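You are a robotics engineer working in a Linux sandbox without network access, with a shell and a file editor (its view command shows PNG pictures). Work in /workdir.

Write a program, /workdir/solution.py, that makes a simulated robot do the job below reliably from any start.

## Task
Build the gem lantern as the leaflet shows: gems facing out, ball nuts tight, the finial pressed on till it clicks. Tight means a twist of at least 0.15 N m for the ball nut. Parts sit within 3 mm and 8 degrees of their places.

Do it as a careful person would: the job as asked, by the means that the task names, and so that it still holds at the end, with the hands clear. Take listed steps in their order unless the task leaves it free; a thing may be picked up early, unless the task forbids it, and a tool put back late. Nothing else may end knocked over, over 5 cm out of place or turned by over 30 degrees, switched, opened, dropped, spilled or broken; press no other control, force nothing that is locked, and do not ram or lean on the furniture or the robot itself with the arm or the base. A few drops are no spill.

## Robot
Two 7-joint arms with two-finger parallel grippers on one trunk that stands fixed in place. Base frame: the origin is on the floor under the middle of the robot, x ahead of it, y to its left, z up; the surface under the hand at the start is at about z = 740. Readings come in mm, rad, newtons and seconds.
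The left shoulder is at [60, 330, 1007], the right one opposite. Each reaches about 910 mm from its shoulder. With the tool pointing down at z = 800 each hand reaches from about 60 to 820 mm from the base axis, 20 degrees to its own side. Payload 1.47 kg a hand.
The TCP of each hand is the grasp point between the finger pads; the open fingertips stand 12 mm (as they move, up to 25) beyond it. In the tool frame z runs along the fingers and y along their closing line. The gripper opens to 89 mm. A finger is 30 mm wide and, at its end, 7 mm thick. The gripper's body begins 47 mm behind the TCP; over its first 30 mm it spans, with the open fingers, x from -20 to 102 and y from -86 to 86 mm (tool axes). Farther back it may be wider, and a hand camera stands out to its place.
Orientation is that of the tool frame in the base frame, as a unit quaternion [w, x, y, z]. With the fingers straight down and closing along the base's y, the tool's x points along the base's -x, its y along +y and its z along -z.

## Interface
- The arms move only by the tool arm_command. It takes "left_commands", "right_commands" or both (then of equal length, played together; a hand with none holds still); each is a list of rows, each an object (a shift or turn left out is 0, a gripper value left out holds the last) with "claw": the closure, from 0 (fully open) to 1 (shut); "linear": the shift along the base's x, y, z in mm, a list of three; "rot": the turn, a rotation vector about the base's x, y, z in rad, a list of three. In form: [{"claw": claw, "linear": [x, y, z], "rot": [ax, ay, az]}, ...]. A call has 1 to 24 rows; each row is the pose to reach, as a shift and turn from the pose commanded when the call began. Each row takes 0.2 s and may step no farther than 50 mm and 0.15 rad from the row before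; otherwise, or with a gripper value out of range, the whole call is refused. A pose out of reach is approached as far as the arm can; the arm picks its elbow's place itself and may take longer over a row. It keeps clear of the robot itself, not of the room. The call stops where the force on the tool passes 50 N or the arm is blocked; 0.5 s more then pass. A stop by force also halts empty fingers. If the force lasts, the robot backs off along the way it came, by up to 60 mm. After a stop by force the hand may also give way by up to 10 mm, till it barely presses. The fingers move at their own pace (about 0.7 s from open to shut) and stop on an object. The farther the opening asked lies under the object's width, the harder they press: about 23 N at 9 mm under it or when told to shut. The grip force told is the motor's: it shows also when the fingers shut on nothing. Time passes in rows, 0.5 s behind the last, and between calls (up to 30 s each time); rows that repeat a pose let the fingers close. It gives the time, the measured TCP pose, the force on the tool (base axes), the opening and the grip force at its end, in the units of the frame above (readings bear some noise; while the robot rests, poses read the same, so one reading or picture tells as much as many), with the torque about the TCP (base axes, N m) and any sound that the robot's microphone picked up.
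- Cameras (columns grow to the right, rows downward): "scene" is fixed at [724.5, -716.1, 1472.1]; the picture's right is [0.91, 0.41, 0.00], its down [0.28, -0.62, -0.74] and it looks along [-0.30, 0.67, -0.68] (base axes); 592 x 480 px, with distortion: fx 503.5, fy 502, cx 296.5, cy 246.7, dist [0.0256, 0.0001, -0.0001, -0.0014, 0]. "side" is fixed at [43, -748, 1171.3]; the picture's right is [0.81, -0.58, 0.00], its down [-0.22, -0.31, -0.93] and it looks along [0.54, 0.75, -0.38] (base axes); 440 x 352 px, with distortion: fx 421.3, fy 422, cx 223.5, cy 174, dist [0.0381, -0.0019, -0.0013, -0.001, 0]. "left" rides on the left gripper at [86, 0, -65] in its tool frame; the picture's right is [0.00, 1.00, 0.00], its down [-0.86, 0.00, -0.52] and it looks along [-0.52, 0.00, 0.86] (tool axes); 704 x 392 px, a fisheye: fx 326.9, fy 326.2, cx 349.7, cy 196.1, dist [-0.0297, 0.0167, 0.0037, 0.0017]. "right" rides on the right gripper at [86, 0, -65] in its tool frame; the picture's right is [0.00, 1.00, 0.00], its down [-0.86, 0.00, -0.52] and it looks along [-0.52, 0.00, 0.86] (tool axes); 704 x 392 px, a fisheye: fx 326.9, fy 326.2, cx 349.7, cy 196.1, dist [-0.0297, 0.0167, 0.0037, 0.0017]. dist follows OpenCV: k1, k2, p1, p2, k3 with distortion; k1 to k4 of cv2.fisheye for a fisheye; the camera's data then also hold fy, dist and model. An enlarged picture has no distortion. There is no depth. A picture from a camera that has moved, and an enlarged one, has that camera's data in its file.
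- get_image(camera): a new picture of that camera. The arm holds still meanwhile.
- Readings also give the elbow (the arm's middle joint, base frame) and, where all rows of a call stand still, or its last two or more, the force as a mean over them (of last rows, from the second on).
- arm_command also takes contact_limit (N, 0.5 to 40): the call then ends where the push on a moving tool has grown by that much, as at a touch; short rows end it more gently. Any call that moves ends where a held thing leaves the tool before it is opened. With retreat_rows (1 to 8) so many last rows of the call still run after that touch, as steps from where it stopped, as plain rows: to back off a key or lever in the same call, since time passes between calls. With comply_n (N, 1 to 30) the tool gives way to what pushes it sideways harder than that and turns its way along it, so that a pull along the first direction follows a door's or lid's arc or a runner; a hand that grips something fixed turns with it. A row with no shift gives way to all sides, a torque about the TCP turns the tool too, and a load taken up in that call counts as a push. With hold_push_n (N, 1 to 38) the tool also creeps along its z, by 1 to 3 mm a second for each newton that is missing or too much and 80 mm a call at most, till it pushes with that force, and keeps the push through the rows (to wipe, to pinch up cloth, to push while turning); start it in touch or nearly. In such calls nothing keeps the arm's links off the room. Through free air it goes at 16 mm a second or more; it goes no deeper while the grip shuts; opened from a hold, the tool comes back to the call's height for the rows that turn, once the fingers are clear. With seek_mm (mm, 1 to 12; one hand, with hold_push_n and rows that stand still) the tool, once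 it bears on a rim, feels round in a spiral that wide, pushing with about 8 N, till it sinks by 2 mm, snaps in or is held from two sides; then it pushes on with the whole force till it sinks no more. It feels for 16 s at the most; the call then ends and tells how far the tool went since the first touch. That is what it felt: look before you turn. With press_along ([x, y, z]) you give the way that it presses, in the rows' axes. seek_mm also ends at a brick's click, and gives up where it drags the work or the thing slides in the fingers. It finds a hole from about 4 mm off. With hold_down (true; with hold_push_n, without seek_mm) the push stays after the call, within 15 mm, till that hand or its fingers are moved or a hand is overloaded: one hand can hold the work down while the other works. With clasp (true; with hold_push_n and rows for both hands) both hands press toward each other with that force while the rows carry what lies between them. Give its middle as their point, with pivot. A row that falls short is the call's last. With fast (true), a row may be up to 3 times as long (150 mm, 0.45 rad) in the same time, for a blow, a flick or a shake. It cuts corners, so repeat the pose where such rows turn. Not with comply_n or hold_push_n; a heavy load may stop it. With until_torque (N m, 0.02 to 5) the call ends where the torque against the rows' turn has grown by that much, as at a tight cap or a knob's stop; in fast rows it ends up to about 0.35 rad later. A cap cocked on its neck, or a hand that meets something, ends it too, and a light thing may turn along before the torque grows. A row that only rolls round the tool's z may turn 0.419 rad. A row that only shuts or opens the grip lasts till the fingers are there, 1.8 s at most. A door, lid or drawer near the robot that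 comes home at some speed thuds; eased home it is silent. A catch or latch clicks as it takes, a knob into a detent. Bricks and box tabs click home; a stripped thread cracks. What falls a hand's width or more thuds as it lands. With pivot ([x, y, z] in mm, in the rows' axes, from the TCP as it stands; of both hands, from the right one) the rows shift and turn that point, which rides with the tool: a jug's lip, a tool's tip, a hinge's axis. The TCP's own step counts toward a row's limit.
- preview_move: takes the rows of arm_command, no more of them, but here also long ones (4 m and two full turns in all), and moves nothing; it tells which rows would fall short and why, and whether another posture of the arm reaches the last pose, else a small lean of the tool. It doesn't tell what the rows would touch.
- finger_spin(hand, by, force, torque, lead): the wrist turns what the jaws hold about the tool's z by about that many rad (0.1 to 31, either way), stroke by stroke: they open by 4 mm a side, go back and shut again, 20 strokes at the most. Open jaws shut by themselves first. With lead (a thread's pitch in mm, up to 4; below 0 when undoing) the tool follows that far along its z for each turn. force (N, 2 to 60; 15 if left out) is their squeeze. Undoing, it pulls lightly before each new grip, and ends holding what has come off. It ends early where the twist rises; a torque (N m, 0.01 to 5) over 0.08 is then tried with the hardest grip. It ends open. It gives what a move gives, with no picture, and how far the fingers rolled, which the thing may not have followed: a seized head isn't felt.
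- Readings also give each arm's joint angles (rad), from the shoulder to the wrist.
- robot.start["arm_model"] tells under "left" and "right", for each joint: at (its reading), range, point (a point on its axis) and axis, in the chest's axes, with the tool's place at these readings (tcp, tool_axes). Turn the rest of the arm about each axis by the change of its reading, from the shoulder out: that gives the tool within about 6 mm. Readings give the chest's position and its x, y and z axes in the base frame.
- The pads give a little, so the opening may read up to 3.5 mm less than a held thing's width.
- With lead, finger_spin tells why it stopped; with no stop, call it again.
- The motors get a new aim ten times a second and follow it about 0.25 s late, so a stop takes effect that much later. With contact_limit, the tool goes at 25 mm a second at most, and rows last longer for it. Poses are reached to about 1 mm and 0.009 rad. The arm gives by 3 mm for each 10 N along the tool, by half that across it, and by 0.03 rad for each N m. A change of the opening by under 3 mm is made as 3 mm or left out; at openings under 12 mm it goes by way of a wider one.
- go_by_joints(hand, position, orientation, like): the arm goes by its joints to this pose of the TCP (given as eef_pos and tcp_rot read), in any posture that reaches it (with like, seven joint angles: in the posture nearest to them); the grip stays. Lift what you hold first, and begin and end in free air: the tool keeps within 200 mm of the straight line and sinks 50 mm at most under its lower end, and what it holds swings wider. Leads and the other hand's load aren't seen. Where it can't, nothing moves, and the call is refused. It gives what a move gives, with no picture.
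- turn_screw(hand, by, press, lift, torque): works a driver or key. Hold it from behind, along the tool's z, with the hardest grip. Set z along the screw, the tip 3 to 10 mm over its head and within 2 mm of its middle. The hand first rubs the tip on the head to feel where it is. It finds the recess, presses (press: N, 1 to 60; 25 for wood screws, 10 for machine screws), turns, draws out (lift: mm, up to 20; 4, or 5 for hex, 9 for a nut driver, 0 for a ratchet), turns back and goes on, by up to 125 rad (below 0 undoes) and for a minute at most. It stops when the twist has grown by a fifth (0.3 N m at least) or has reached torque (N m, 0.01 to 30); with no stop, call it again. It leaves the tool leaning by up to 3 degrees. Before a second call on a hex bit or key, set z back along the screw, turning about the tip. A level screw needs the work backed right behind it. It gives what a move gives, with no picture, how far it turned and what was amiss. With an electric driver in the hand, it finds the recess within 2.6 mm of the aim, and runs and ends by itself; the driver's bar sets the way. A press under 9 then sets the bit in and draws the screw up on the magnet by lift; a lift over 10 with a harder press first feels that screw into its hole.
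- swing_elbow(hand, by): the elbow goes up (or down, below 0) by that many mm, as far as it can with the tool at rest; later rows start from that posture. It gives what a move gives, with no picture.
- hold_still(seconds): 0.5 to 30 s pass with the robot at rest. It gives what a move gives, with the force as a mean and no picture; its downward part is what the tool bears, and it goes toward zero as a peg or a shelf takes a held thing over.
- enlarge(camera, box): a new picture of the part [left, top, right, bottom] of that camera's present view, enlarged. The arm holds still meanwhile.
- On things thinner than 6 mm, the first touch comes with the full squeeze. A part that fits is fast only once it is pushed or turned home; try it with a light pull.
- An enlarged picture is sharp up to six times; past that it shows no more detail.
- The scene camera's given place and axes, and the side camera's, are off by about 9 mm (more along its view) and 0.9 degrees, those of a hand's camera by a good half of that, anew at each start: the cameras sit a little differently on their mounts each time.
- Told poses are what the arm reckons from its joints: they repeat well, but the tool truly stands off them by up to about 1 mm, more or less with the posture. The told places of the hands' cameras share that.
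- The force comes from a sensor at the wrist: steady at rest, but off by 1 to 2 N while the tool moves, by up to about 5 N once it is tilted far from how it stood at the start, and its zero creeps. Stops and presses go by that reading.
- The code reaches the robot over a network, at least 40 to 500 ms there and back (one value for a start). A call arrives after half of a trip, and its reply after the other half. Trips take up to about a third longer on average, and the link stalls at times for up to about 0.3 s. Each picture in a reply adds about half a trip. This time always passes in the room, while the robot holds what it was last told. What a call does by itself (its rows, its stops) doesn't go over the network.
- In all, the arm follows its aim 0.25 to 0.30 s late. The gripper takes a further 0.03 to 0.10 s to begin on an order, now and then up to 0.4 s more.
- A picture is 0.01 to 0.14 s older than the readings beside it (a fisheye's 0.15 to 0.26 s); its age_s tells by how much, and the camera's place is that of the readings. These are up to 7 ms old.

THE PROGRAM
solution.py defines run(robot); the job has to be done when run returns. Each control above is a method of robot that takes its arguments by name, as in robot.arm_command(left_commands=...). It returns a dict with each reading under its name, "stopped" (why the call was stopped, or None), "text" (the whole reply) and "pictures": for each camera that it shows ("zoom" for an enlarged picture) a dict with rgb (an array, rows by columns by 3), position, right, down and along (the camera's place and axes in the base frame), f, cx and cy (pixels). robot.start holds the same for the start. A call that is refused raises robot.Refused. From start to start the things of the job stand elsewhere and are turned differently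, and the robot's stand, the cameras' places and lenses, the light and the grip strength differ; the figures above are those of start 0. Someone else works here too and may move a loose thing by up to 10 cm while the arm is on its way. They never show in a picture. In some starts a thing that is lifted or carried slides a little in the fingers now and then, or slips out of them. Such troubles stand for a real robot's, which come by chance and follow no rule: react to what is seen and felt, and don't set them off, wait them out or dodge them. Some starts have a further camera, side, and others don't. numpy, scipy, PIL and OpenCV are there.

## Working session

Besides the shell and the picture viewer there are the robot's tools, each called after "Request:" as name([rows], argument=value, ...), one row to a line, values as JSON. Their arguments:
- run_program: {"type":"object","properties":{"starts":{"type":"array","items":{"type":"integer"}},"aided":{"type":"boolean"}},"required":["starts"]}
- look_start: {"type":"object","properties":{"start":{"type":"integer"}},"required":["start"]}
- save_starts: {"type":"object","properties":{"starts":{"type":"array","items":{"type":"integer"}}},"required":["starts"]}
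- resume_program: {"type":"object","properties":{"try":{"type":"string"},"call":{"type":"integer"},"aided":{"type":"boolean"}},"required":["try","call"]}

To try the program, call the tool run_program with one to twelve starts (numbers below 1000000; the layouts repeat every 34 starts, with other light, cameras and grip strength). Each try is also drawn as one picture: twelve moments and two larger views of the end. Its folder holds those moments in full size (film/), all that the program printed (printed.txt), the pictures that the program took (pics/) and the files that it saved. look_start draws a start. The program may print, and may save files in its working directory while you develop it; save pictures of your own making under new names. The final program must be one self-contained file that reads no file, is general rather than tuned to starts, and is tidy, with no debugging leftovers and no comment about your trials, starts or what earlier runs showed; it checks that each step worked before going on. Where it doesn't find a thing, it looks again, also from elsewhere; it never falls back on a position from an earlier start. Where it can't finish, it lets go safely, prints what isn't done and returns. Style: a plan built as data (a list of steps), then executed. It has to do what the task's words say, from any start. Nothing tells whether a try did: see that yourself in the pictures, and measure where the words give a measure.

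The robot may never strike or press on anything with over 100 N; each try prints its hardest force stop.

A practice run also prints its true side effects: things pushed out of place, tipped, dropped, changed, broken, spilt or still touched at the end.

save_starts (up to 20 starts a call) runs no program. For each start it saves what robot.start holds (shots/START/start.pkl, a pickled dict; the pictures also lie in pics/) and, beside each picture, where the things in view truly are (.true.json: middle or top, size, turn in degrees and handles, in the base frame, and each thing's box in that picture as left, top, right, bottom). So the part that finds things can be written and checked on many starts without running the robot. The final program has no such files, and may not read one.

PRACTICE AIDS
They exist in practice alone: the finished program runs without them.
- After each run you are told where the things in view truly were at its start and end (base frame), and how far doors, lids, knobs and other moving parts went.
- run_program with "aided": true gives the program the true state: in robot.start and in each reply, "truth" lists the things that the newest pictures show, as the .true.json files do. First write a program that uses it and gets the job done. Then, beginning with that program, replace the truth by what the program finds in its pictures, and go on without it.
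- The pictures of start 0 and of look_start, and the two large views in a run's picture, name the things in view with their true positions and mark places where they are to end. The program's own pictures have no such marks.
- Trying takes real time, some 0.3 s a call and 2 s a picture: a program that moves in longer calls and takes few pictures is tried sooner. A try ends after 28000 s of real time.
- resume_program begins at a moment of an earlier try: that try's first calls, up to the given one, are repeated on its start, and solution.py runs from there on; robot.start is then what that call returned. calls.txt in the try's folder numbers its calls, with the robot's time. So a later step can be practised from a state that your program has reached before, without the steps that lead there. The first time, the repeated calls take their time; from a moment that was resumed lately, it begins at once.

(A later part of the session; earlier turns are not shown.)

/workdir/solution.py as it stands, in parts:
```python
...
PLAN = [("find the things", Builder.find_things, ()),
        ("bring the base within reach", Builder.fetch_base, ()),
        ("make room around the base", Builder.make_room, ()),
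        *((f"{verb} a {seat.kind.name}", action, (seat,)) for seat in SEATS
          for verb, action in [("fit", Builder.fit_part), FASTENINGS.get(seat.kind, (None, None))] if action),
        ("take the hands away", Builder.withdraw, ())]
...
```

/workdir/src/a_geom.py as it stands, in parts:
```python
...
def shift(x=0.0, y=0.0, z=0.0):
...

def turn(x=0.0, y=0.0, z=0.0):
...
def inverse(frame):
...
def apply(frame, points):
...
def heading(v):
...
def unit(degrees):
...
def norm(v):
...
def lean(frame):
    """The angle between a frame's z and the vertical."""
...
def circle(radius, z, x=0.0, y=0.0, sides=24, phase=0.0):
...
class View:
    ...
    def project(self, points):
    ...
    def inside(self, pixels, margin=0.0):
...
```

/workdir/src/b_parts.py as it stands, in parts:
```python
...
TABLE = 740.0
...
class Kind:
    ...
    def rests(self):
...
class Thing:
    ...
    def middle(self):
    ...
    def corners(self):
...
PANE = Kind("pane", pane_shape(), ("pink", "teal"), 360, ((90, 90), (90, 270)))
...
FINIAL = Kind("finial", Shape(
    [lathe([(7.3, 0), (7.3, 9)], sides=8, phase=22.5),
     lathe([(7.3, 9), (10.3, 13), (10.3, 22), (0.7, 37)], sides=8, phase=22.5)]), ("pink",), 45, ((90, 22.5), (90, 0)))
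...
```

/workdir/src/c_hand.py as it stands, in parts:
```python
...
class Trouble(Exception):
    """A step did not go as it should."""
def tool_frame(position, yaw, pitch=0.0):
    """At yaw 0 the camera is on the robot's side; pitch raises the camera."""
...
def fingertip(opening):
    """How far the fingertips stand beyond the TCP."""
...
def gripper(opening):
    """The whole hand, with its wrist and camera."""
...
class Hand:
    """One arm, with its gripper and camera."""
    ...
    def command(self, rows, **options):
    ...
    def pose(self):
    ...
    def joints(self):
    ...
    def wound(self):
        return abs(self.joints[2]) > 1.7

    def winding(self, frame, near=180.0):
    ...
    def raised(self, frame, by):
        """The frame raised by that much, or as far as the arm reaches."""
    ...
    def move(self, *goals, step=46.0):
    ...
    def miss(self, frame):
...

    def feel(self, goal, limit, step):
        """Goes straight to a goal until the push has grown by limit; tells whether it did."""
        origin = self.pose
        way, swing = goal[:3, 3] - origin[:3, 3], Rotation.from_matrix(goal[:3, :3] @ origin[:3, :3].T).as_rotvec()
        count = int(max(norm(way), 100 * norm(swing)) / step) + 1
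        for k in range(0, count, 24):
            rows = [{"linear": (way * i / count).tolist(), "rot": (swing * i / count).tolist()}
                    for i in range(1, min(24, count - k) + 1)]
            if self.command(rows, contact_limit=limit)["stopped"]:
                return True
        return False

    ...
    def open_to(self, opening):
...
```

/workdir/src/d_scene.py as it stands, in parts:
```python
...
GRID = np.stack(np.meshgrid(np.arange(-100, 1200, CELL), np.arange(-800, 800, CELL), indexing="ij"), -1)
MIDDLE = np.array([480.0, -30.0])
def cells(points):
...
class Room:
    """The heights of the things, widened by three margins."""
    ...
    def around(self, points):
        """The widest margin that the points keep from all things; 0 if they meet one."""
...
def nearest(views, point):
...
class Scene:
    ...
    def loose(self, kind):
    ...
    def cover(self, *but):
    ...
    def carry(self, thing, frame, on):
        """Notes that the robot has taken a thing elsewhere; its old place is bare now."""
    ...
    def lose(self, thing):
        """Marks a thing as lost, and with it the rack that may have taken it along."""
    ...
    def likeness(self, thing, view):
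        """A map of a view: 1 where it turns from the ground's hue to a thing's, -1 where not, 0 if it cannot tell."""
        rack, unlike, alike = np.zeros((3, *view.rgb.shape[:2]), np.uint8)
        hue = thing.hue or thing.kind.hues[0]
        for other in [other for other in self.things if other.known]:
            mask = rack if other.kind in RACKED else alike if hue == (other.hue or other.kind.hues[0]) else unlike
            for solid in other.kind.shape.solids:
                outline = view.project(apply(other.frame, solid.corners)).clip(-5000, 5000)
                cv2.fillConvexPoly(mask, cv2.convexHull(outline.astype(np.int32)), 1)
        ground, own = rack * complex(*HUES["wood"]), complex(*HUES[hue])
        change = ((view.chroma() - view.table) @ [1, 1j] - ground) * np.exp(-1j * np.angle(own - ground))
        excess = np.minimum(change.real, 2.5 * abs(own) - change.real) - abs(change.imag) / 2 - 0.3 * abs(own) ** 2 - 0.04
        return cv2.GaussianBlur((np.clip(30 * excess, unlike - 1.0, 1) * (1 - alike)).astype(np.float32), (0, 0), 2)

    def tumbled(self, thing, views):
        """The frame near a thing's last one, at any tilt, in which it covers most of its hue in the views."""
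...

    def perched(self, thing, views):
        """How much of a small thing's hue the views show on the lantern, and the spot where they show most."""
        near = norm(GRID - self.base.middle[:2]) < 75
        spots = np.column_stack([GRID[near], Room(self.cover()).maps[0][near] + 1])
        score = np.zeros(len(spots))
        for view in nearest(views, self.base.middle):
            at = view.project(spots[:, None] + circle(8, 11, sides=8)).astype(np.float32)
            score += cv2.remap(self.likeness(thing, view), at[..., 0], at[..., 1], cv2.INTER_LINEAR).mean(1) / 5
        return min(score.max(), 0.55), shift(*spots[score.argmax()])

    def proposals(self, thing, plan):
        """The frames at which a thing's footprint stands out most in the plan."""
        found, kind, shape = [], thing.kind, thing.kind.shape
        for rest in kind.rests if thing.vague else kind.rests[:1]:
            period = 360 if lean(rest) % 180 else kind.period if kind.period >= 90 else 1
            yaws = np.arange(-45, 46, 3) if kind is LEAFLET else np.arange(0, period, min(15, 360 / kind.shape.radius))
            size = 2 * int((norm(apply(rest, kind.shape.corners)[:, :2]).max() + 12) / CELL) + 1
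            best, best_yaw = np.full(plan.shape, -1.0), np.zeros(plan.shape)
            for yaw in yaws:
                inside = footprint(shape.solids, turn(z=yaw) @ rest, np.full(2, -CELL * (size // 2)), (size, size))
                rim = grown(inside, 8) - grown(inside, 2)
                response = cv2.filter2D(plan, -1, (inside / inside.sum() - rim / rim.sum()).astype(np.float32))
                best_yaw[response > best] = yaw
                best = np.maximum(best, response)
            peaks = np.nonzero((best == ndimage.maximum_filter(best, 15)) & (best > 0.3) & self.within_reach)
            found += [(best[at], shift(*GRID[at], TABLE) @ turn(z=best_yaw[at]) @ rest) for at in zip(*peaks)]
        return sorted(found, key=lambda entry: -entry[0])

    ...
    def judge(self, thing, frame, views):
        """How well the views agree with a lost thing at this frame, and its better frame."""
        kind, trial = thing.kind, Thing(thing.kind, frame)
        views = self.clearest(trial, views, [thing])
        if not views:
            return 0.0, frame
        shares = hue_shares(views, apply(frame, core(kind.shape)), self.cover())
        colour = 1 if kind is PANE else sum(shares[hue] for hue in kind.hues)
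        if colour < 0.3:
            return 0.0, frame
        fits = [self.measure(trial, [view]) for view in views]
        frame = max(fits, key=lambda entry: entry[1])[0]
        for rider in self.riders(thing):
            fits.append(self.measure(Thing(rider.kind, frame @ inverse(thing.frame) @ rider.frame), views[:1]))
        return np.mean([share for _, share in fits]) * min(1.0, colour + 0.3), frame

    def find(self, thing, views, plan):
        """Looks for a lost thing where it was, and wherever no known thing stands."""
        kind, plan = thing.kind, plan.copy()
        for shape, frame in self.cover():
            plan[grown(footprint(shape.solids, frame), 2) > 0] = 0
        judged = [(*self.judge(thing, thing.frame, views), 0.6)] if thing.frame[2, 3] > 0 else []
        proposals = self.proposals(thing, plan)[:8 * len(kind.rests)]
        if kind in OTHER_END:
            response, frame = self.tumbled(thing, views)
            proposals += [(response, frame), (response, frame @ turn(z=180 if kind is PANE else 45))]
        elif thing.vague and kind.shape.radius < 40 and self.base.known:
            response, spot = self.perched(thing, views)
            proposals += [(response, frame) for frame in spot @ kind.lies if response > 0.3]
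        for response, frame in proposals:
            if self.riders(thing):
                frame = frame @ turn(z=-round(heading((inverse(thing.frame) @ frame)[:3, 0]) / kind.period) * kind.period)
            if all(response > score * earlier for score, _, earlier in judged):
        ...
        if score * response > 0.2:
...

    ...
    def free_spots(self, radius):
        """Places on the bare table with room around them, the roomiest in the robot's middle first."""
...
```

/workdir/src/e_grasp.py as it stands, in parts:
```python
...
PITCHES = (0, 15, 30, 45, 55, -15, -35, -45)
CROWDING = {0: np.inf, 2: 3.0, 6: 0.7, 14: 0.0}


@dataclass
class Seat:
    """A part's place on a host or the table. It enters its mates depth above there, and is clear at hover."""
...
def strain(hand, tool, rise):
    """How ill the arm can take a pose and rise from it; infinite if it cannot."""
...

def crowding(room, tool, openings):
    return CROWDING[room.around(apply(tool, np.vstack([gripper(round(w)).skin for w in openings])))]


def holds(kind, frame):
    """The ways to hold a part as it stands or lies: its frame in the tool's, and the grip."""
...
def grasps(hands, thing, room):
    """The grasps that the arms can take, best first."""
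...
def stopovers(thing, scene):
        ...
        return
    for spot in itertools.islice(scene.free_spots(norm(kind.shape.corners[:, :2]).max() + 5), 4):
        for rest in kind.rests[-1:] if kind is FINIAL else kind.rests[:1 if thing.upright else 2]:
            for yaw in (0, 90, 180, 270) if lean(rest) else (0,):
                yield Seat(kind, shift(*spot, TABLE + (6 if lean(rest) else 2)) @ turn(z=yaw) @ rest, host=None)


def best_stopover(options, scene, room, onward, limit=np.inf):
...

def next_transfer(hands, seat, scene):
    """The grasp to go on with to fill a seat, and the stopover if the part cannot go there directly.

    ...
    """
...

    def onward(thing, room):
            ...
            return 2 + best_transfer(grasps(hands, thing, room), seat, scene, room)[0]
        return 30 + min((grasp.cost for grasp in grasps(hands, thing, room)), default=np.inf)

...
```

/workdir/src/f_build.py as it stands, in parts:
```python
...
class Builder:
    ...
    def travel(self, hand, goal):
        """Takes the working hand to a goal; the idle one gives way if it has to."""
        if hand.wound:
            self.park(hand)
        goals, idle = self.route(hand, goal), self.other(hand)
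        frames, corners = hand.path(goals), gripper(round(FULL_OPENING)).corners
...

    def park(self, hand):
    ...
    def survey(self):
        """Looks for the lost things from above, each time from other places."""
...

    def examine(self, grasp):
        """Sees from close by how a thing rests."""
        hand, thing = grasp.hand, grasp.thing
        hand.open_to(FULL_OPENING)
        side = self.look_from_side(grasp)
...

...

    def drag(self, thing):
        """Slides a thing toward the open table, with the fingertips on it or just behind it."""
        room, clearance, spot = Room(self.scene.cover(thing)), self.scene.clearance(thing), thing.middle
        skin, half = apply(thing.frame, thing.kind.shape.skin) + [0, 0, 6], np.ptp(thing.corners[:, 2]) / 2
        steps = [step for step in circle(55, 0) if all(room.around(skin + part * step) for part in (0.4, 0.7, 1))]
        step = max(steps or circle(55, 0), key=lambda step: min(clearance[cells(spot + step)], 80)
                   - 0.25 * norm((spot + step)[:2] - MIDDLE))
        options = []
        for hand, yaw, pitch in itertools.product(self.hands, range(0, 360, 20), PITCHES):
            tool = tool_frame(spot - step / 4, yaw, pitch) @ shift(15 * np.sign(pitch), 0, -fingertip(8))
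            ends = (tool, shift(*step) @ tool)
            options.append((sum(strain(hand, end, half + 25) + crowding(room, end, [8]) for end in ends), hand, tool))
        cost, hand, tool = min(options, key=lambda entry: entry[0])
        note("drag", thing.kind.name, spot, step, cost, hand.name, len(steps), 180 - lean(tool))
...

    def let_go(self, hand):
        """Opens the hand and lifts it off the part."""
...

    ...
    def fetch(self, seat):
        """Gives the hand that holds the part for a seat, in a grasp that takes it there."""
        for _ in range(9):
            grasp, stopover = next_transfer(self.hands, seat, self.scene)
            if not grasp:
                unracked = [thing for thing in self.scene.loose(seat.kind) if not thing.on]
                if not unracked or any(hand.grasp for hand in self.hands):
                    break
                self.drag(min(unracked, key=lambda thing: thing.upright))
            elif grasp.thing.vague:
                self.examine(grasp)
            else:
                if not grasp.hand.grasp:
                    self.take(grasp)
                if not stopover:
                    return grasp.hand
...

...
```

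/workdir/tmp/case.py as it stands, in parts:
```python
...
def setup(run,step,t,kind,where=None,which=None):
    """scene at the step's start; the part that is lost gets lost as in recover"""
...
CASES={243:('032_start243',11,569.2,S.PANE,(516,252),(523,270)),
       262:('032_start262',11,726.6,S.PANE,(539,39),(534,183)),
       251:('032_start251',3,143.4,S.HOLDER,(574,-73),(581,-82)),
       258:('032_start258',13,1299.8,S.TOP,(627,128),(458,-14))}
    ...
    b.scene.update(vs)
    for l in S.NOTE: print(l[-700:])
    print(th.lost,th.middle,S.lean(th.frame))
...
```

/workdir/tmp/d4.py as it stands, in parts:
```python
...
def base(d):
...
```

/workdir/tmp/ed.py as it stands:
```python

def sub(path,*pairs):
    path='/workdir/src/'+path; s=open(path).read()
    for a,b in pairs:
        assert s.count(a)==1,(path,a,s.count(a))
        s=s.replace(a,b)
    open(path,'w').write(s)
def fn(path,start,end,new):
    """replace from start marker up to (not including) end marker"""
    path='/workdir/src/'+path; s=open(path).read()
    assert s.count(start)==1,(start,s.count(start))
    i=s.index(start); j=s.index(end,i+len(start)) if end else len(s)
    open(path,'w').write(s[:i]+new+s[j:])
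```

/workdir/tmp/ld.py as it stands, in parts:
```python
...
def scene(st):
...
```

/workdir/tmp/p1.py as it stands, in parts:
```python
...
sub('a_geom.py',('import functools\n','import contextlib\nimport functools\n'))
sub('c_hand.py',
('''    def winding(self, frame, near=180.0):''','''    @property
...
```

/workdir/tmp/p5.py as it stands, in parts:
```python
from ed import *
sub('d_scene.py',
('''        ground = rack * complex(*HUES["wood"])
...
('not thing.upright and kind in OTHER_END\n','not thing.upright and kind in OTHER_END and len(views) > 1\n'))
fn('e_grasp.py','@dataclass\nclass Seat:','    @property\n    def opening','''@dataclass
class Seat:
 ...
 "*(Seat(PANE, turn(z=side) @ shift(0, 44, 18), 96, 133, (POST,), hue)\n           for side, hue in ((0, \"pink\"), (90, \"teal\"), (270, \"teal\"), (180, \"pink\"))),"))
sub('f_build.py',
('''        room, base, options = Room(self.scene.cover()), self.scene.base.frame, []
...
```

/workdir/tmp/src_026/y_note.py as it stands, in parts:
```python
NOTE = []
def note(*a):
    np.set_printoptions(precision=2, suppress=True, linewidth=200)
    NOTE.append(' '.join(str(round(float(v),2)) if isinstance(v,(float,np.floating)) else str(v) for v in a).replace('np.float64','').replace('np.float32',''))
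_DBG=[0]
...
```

```bash
cd /workdir; cp -r src tmp/src_032; cd tmp; cat > e40.py <<'E'
from ed import *
sub('c_hand.py',("        return abs(self.joints[2]) > 1.7\n","        return abs(self.joints[2]) > 1.7 or self.joints[5] < 0\n"))
sub('d_scene.py',
("excess = np.minimum(change.real, 2.5 * abs(own) - change.real) - abs(change.imag) / 2 - 0.3 * abs(own) ** 2 - 0.04",
 "excess = np.minimum(change.real, abs(own - ground) + 1.5 * abs(own) - change.real)\n        excess -= abs(change.imag) / 2 + 0.3 * abs(own) ** 2 + 0.04"),
("        elif thing.vague and kind.shape.radius < 40 and self.base.known:\n","        elif thing.vague and kind.shape.radius < 50:\n"))
fn('d_scene.py','    def perched(self','    def proposals(','''    def perched(self, thing, views):
        """How much of a small thing's hue the views show on top of other things, and the spot where they show most."""
        heights = Room(self.cover()).maps[0] + 1
        on_top = (heights > TABLE + 3) & (heights < TABLE + 150)
        spots, shape = np.column_stack([GRID[on_top], heights[on_top]]), thing.kind.shape
        score, count = np.zeros(len(spots)), np.zeros(len(spots))
        for view, some in itertools.product(views, np.array_split(np.arange(len(spots)), 3)):
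            at = view.project(spots[some, None] + circle(shape.radius / 2, shape.middle[2], sides=8)).astype(np.float32)
            score[some] += cv2.remap(self.likeness(thing, view), at[..., 0], at[..., 1], cv2.INTER_LINEAR).mean(1)
            count[some] += view.inside(at).all(1)
        score /= np.maximum(count, 4)
        return min(score.max(), 0.55), shift(*spots[score.argmax()])

''')
sub('e_grasp.py',
("CROWDING = {0: np.inf, 2: 3.0, 6: 0.7, 14: 0.0}\n","CROWDING = {0: np.inf, 2: 3.0, 6: 0.7, 14: 0.0}\nWRIST = np.vstack([circle(radius, z) for radius in (80, 120) for z in (-225, -290)])\n"),
("""def crowding(room, tool, openings):
    return CROWDING[room.around(apply(tool, np.vstack([gripper(round(w)).skin for w in openings])))]
""","""def crowding(room, tool, openings):
    \"\"\"How near the hand comes to things. The wrist may stand out to any side, which matters once the tool leans.\"\"\"
    cost = CROWDING[room.around(apply(tool, np.vstack([gripper(round(w)).skin for w in openings])))]
    return cost + 6 * (lean(tool) < 160 and not room.around(apply(tool, WRIST)))
"""),
("""    \"\"\"Seats on the bare table, in each way that a thing can rest there; for a pane, the rack's free slots.\"\"\"""",
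 """    \"\"\"Seats on the bare table, in each way that a thing can rest there; a pane stands in the rack's free slots.\"\"\""""),
("""        return
    for spot in itertools.islice(scene.free_spots(norm(kind.shape.corners[:, :2]).max() + 5), 4):
        for rest in kind.rests[-1:] if kind is FINIAL else kind.rests[:1 if thing.upright else 2]:
            for yaw in (0, 90, 180, 270) if lean(rest) else (0,):
                yield Seat(kind, shift(*spot, TABLE + (6 if lean(rest) else 2)) @ turn(z=yaw) @ rest, host=None)
""","""    rests = kind.rests[-1:] if kind is FINIAL else [r for r in kind.rests[:2] if not (thing.upright and lean(r))]
    radius = norm(kind.shape.corners[:, :2]).max() if thing.upright else kind.shape.radius
    for spot, rest in itertools.product(itertools.islice(scene.free_spots(radius + 5), 4), rests):
        for yaw in (0, 90, 180, 270) if lean(rest) else (0,):
            yield Seat(kind, shift(*spot, TABLE + (6 if lean(rest) else 2)) @ turn(z=yaw) @ rest, host=None)
"""),
("return 30 + min((grasp.cost for grasp in grasps(hands, thing, room)), default=np.inf)",
 "return 30 + min((grasp.cost for grasp in grasps(hands, thing, room) if lean(grasp.tool) < 150), default=np.inf)"),
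("""def next_transfer(""","""def best_drag(hands, thing, scene):
    \"\"\"The hand, the tool's first frame and the step to slide a thing toward the open table, with the fingers near shut.\"\"\"
    room, clearance = Room(scene.cover(thing)), scene.clearance(thing)
    skin, half = apply(thing.frame, thing.kind.shape.skin), np.ptp(thing.corners[:, 2]) / 2

    def worth(step):
        way = skin + np.arange(1, 0, -15 / norm(step))[:, None, None] * step
        caught = (way[..., 2] + 6 < room.maps[0][cells(way)]).mean(1)
        there = thing.middle + step
        return min(clearance[cells(there)], 90) - 0.25 * norm(there[:2] - MIDDLE) - 0.1 * norm(step) - 900 * caught.max()

    for step in sorted(np.vstack([circle(length, 0) for length in (50, 90, 140)]), key=worth, reverse=True)[:30]:
        along, options = step / norm(step), []
        if thing.kind is PANE:
            spots = [thing.middle, *apply(thing.frame, [[x, 0, z] for x in (-24, 24) for z in (16, 47, 79)])]
        else:
            spots = [thing.middle - 14 * along + aside * unit(heading(step) + 90) for aside in (0, -7, 7)]
        for spot, hand, yaw, pitch in itertools.product(spots, hands, range(0, 360, 20), PITCHES):
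            tool = tool_frame(spot, yaw, pitch) @ shift(15 * np.sign(pitch), 0, -fingertip(8))
            cost = (norm(spot - thing.middle) - (spot - thing.middle) @ along) / 15
            for frame in (shift(*part * step) @ tool for part in (0, 1, 0.67, 0.33)):
                cost += strain(hand, frame, half + 25) / 4 if cost < np.inf else 0
                cost += crowding(room, frame, [8]) / 4 if cost < np.inf else 0
            options.append((cost, hand, tool))
        cost, hand, tool = min(options, key=lambda entry: entry[0])
        note("drag", thing.kind.name, thing.middle, step, worth(step), cost, hand.name, 180 - lean(tool), tool[:3, 3])
        if cost < np.inf:
            return hand, tool, step
    raise Trouble(f"the {thing.kind.name} lies out of reach")


def next_transfer("""))
fn('f_build.py','    def drag(self','    def let_go(','''    def drag(self, thing):
        """Slides a thing toward the open table, with the fingertips on it or just behind it."""
        hand, tool, step = best_drag(self.hands, thing, self.scene)
        half = np.ptp(thing.corners[:, 2]) / 2
        hand.open_to(8)
        self.travel(hand, shift(z=half + 25) @ tool)
        hand.feel(shift(z=-half - 6) @ tool, 3, 2)
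        hand.feel(shift(*step[:2], -2) @ hand.pose, 15, 3)
        self.scene.carry(thing, shift(*(hand.pose - tool)[:2, 3]) @ thing.frame, None)
        self.scene.lose(thing)
        self.survey()

''')
sub('f_build.py',
("""        if hand.wound:
            self.park(hand)
        goals, idle""","""        if hand.wound and hand.miss(goal) > 200:
            self.park(hand)
        goals, idle"""),
("""    def examine(self, grasp):
        \"\"\"Sees from close by how a thing rests.\"\"\"
        hand, thing = grasp.hand, grasp.thing
""","""    def examine(self, thing):
        \"\"\"Sees from close by how a thing rests.\"\"\"
        grasp = grasps(self.hands, thing, Room(self.scene.cover(thing)))[0]
        hand = grasp.hand
"""),
("self.examine(grasp)","self.examine(grasp.thing)"))
E
python e40.py; cd ..; ./mk.sh; cd tmp; cat >> case.py <<'E'
    import time
    t0=time.time(); seat=[s for s in S.SEATS if s.kind is th.kind and s.hue==th.hue][0]; S.NOTE.clear()
    for x in b.scene.loose(th.kind):
        if x is not th and x.hue==th.hue: x.hue='pink'
    for h in b.hands: h.grasp=None
    if th.known:
        g=S.next_transfer(b.hands,seat,b.scene)
        try: S.best_drag(b.hands,th,b.scene)
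        except S.Trouble as e: print(e)
    print('\n'.join(S.NOTE[:1]+S.NOTE[1:][-5:]),time.time()-t0)
E
sed -i "s/^       258:/       267:('032_start267',3,196.7,S.HOLDER,(537,-40),(826,-180)),\n       254:('032_start254',11,898,S.PANE,(514,142),(564,311)),\n       247:('032_start247',18,1599.1,S.NUT,(499,38),(754,-45)),\n       258:/; s/for l in S.NOTE: print(l\[-700:\])/for l in S.NOTE: print(l[:60],'...',l[-160:])/; /tumbled/d" case.py; for c in 243 262 267 247; do python case.py $c 2>&1 | cut -c1-250; done
```

```text
[([426.0, 267.0, 793.0], -89, 3), ([376.0, 85.0, 805.0], -88, 0), ([420.0, 131.0, 805.0], -179, 0), ([490.0, 268.0, 763.0], -88, 90)]
pane rack [((0.55), 0.6, [501.0, 269.0], 0), ((0.55), (0.92) ... pane rack [((0.55), 0.6, [501.0, 269.0], 0), ((0.55), (0.92), [501.0, 269.0], 0)]
pane [((0.21), 0.6, [525.0, 269.0], 5), ((0.12), (0.42), [88 ... -19.0], 90), ((0.43), (0.3), [569.0, -440.0], 90), ((0.63), (0.3), [569.0, -440.0], 90), ((0.44), 0.55, [538.0, 270.0], 88), ((0.89), 0.55, [537.0, 269.0], 88)]
False [489.77 268.17 759.17] 87.64705114675247
plan pane inf None None
drag pane [489.77 268.17 759.17] [  70.   -121.24    0.  ] 14.27 0.35 left 0.0 [489.77 268.17 783.9 ] 2.915469169616699
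[([484.0, 193.0, 793.0], -88, 4), ([475.0, 119.0, 766.0], 102, 90), ([575.0, 93.0, 805.0], -167, 0), ([581.0, 185.0, 793.0], -88, 3)]
pane [((0.15), 0.6, [541.0, 35.0], 0), ((0.29), (0.62), [650 ... 0], 90), ((0.15), (0.32), [480.0, 632.0], 90), ((0.15), (0.32), [480.0, 632.0], 90), ((0.15), (0.32), [480.0, 635.0], 90), ((0.16), (0.32), [469.0, 630.0], 90)]
False [651.36 540.13 743.  ] 90.0
plan pane 33.24 ('left', 76.6, 0) (array([496., -76.]), 90)
drag pane [651.36 540.13 743.  ] [-23.29 -86.93   0.  ] -45.34 0.02 left 0.0 [651.36 540.13 767.73] 4.351528882980347
[([635.0, -88.0, 761.0], 148, 0)]
holder [((0.34), (0.33), [366.0, 372.0], 90), ((0.31), (0.33 ... 0, -95.0], 90), ((0.31), 0.55, [650.0, -85.0], 90), ((0.28), 0.55, [634.0, -79.0], 90), ((0.29), 0.55, [633.0, -80.0], 90), ((0.39), 0.55, [633.0, -90.0], 180)]
False [633.19 -89.81 761.  ] 180.0
plan holder 39.12 ('right', 44, 55) (array([480., -78.]), 90)
drag holder [633.19 -89.81 761.  ] [ 77.94 -45.     0.  ] -4.87 2.2 right 0.0 [621.06 -82.81 785.73] 10.324265718460083
[([466.0, 157.0, 871.0], 155, 0), ([521.0, 9.0, 753.0], -42, 158), ([753.0, 29.0, 752.0], -49, 0)]
nut [((0.52), (0.98), [518.0, 11.0], 180), ((0.85), (0.98),  ... nut [((0.52), (0.98), [518.0, 11.0], 180), ((0.85), (0.98), [521.0, 9.0], 0), ((0.61), (0.93), [524.0, -5.0], 90)]
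False [520.85   9.19 752.5 ] 0.0
plan nut inf None None
drag nut [520.85   9.19 752.5 ] [-45.   -77.94   0.  ] 69.16 5.35 right 45.0 [532.71  11.04 780.59] 1.3700311183929443
```

```bash
cd /workdir/tmp; grep -A3 'DROP pane' ../runs/032_start262/notes.txt | sed 's/np.float64//g' | cut -c1-1200; grep STEP ../runs/032_start262/notes.txt | tail -3; cat > t22.py <<'E'
from case import *
R,b,th,vs,idx=setup(*CASES[262]); print(th.hue,th.middle)
r,f=b.scene.tumbled(th,vs); print(r,S.apply(f,th.kind.shape.middle),S.lean(f))
ims=[]
for v in S.nearest(vs,th.middle):
    l=b.scene.likeness(th,v); im=np.vstack([v.rgb[...,::-1],cv2.cvtColor(((l+1)*127).astype(np.uint8),cv2.COLOR_GRAY2BGR)]); ims.append(cv2.resize(im,(330,500)))
cv2.imwrite('m.jpg',np.hstack(ims))
E
python t22.py
```

```text
DROP pane 8 [539.3  38.8 969.4]
TROUBLE 726.6 the pane slipped out of the fingers
pane [((0.24), 0.6, [539.0, 39.0], 0), ((0.29), (0.62), [650.0, 590.0], 90), ((0.46), (0.62), [651.0, 588.0], 90), ((0.14), (0.49), [651.0, 657.0], 90), ((0.26), (0.49), [651.0, 655.0], 90), ((0.22), (0.45), [429.0, 123.0], 90), ((0.33), (0.45), [428.0, 102.0], 90), ((0.14), (0.37), [1003.0, 177.0], 90), ((0.25), (0.37), [994.0, 178.0], 90), ((0.15), (0.32), [468.0, 635.0], 90), ((0.14), (0.32), [474.0, 631.0], 90), ((0.15), (0.32), [479.0, 633.0], 90), ((0.15), (0.32), [480.0, 632.0], 90), ((0.15), (0.32), [480.0, 632.0], 90), ((0.15), (0.32), [480.0, 632.0], 90), ((0.59), 0.55, [522.0, 129.0], 90), ((0.66), 0.55, [522.0, 129.0], 90)]
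plan pane 2.1 ('left', 6, 0) None
STEP 10 363 fit_part 151
STEP 11 460 fit_part 185
STEP 12 504 withdraw 241
pink [539.   39.  793.5]
0.10080231867871026 [465.12337236 182.12681934 778.36846618] 89.93339482741169
```

View /workdir/tmp/m.jpg

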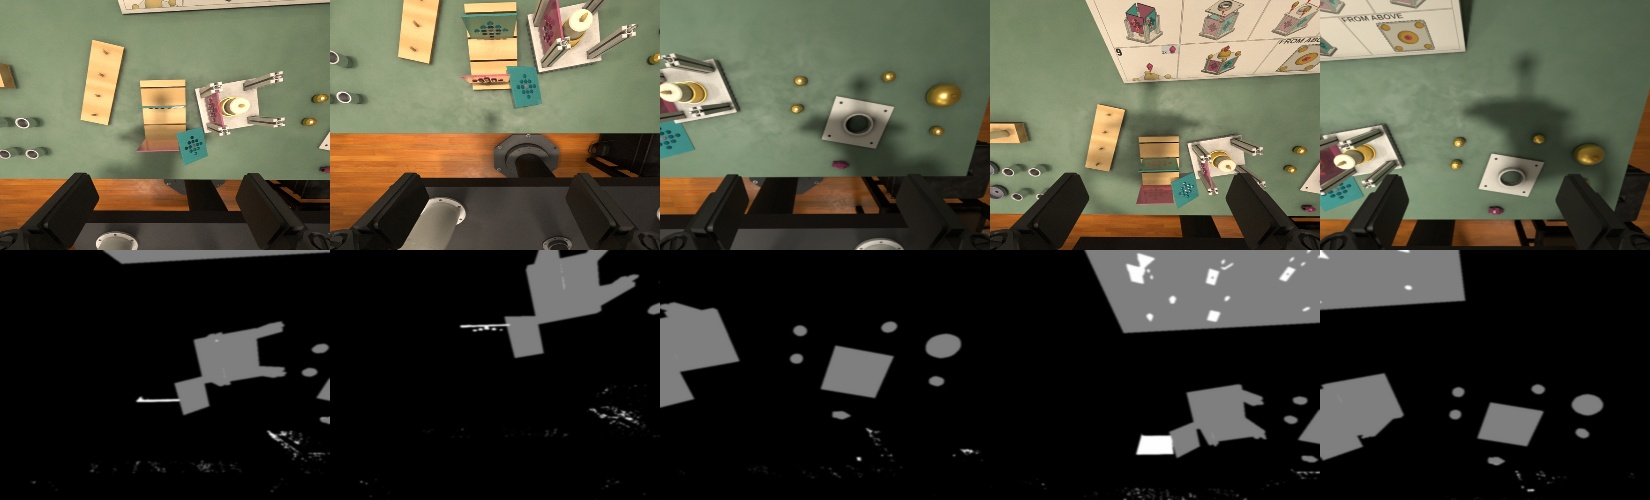

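```bash
cd /workdir/tmp; cat > e41.py <<'E'
from ed import *
sub('d_scene.py',("colour = 1 if kind is PANE else sum(shares[hue] for hue in kind.hues)","colour = 1 if kind is PANE and lean(frame) < 45 else sum(shares[hue] for hue in kind.hues)"))
sub('f_build.py',
("""        grasp = grasps(self.hands, thing, Room(self.scene.cover(thing)))[0]
        hand = grasp.hand
""","""        room = Room(self.scene.cover(thing))
        options = (grasp for rise in (0, 15, 50, 110)
                   for grasp in grasps(self.hands, Thing(thing.kind, shift(z=rise) @ thing.frame), room))
        grasp = next(options, None)
        if not grasp:
            return self.drag(thing)
        hand, grasp.in_hand, grasp.thing = grasp.hand, inverse(grasp.tool) @ thing.frame, thing
        grasp.other_end = False
"""),
("""            if not grasp:
                unracked = [thing for thing in self.scene.loose(seat.kind) if not thing.on]
                if not unracked or any(hand.grasp for hand in self.hands):
                    break
                self.drag(min(unracked, key=lambda thing: thing.upright))
            elif grasp.thing.vague:
                self.examine(grasp.thing)
            else:
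""","""            unracked = [thing for thing in self.scene.loose(seat.kind) if not thing.on]
            if not grasp and (not unracked or any(hand.grasp for hand in self.hands)):
                break
            thing = grasp.thing if grasp else min(unracked, key=lambda thing: thing.upright)
            if thing.vague:
                self.examine(thing)
            elif not grasp:
                self.drag(thing)
            else:
"""),
("for _ in range(9):","for _ in range(12):"))
E
python e41.py; cd ..; ./mk.sh; cd tmp; sed -i "s/262:('032_start262',11/262:('032_start262',10/" case.py; grep STEP ../runs/032_start254/notes.txt | tail -4;  for c in 262 243; do python case.py $c 2>&1 | cut -c1-250; done
```

```text
STEP 9 345 fit_part 142
STEP 10 387 fit_part 161
STEP 11 704 fit_part 333
STEP 12 1115 withdraw 455
[([484.0, 193.0, 793.0], -88, 4), ([475.0, 119.0, 766.0], 102, 90), ([575.0, 93.0, 805.0], -167, 0), ([581.0, 185.0, 793.0], -88, 3)]
pane [((0.22), 0.6, [539.0, 38.0], 1), ((0.22), (0.45), [429 ... 0, 38.0], 1), ((0.22), (0.45), [429.0, 123.0], 90), ((0.33), (0.45), [428.0, 102.0], 90), ((0.64), 0.55, [429.0, 110.0], 90), ((0.7), 0.55, [429.0, 110.0], 90)]
False [475.47 118.6  766.57] 89.92663265157692
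plan pane inf None None
drag pane [475.47 118.6  766.57] [ -36.23 -135.23    0.  ] 27.2 0.74 left 0.0 [448.51  93.58 776.55] 1.8477022647857666
[([426.0, 267.0, 793.0], -89, 3), ([376.0, 85.0, 805.0], -88, 0), ([420.0, 131.0, 805.0], -179, 0), ([490.0, 268.0, 763.0], -88, 90)]
pane rack [((0.55), 0.6, [501.0, 269.0], 0), ((0.55), (0.92) ... pane rack [((0.55), 0.6, [501.0, 269.0], 0), ((0.55), (0.92), [501.0, 269.0], 0)]
pane [((0.21), 0.6, [525.0, 269.0], 5), ((0.44), 0.55, [538. ... pane [((0.21), 0.6, [525.0, 269.0], 5), ((0.44), 0.55, [538.0, 270.0], 88), ((0.89), 0.55, [537.0, 269.0], 88)]
False [489.77 268.17 759.17] 87.64705114675247
plan pane inf None None
drag pane [489.77 268.17 759.17] [  70.   -121.24    0.  ] 14.27 0.35 left 0.0 [489.77 268.17 783.9 ] 1.9296188354492188
```

```bash
cd /workdir/tmp; cat > e42.py <<'E'
from ed import *
sub('c_hand.py',("def feel(self, goal, limit, step):","def feel(self, goal, limit, step, **options):"),("self.command(rows, contact_limit=limit)","self.command(rows, contact_limit=limit, **options)"))
sub('f_build.py',
("""        hand.feel(shift(*step[:2], -2) @ hand.pose, 15, 3)
        self.scene.carry(thing, shift(*(hand.pose - tool)[:2, 3]) @ thing.frame, None)
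""","""        bearing_down = {"hold_push_n": 6, "press_along": [0, 0, -1]} if thing.kind is PANE else {}
        hand.feel(shift(*step) @ hand.pose, 15, 3, **bearing_down)
        hand.move(hand.raised(hand.pose, 40))
        self.scene.carry(thing, shift(*(hand.pose - tool)[:2, 3] / 2) @ thing.frame, None)
"""))
E
python e42.py; cd ..; cat > src/x_slip.py <<'E'

import random as _rnd
_take=Builder.take; _command=Hand.command; _TODO={}
def _take2(self,grasp):
    _take(self,grasp)
    r=_TODO.setdefault('rng',_rnd.Random(str(self.hands[0].robot.start['left_eef_pos'])))
    if id(grasp.thing) not in _TODO and not any(t.vague or t.kind is PANE and not t.upright for t in self.scene.things if t.kind is grasp.thing.kind and t is not grasp.thing):
        _TODO[id(grasp.thing)]=1
        if r.random()<_ODDS.get(grasp.thing.kind,0): grasp.hand.drop_in=r.randint(1,3) if r.random()<_EARLY else r.randint(5,17)
def _command2(self,rows,**o):
    n=getattr(self,'drop_in',None)
    if n is None or not self.grasp or o or 'linear' not in rows[0]: return _command(self,rows,**o)
    if n>=len(rows) and len(rows)==22: self.drop_in=n-22; return _command(self,rows)
    n=min(n,len(rows)-1); self.drop_in=None; w=self.grasp.width
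    rows=(rows+[rows[-1]]*3)[:n+3]; rows=[dict(r) for r in rows][:24]; rows[n]['claw']=max(0,1-(w+10)/88.8)
    _command(self,rows); note('DROP',self.grasp.thing.kind.name,n,self.pose[:3,3])
    self.open_to(w-10)
    raise Trouble('dev drop did not come off')
Builder.take=_take2; Hand.command=_command2
E
./mk.sh; cat src/x_slip.py >> solution.py; cat >> solution.py <<'E'
_ODDS={PANE:1.0}; _EARLY=0.85
PLAN[:]=PLAN[:2]+PLAN[5:13]+PLAN[-1:]
E
```

```text
(no output)
```

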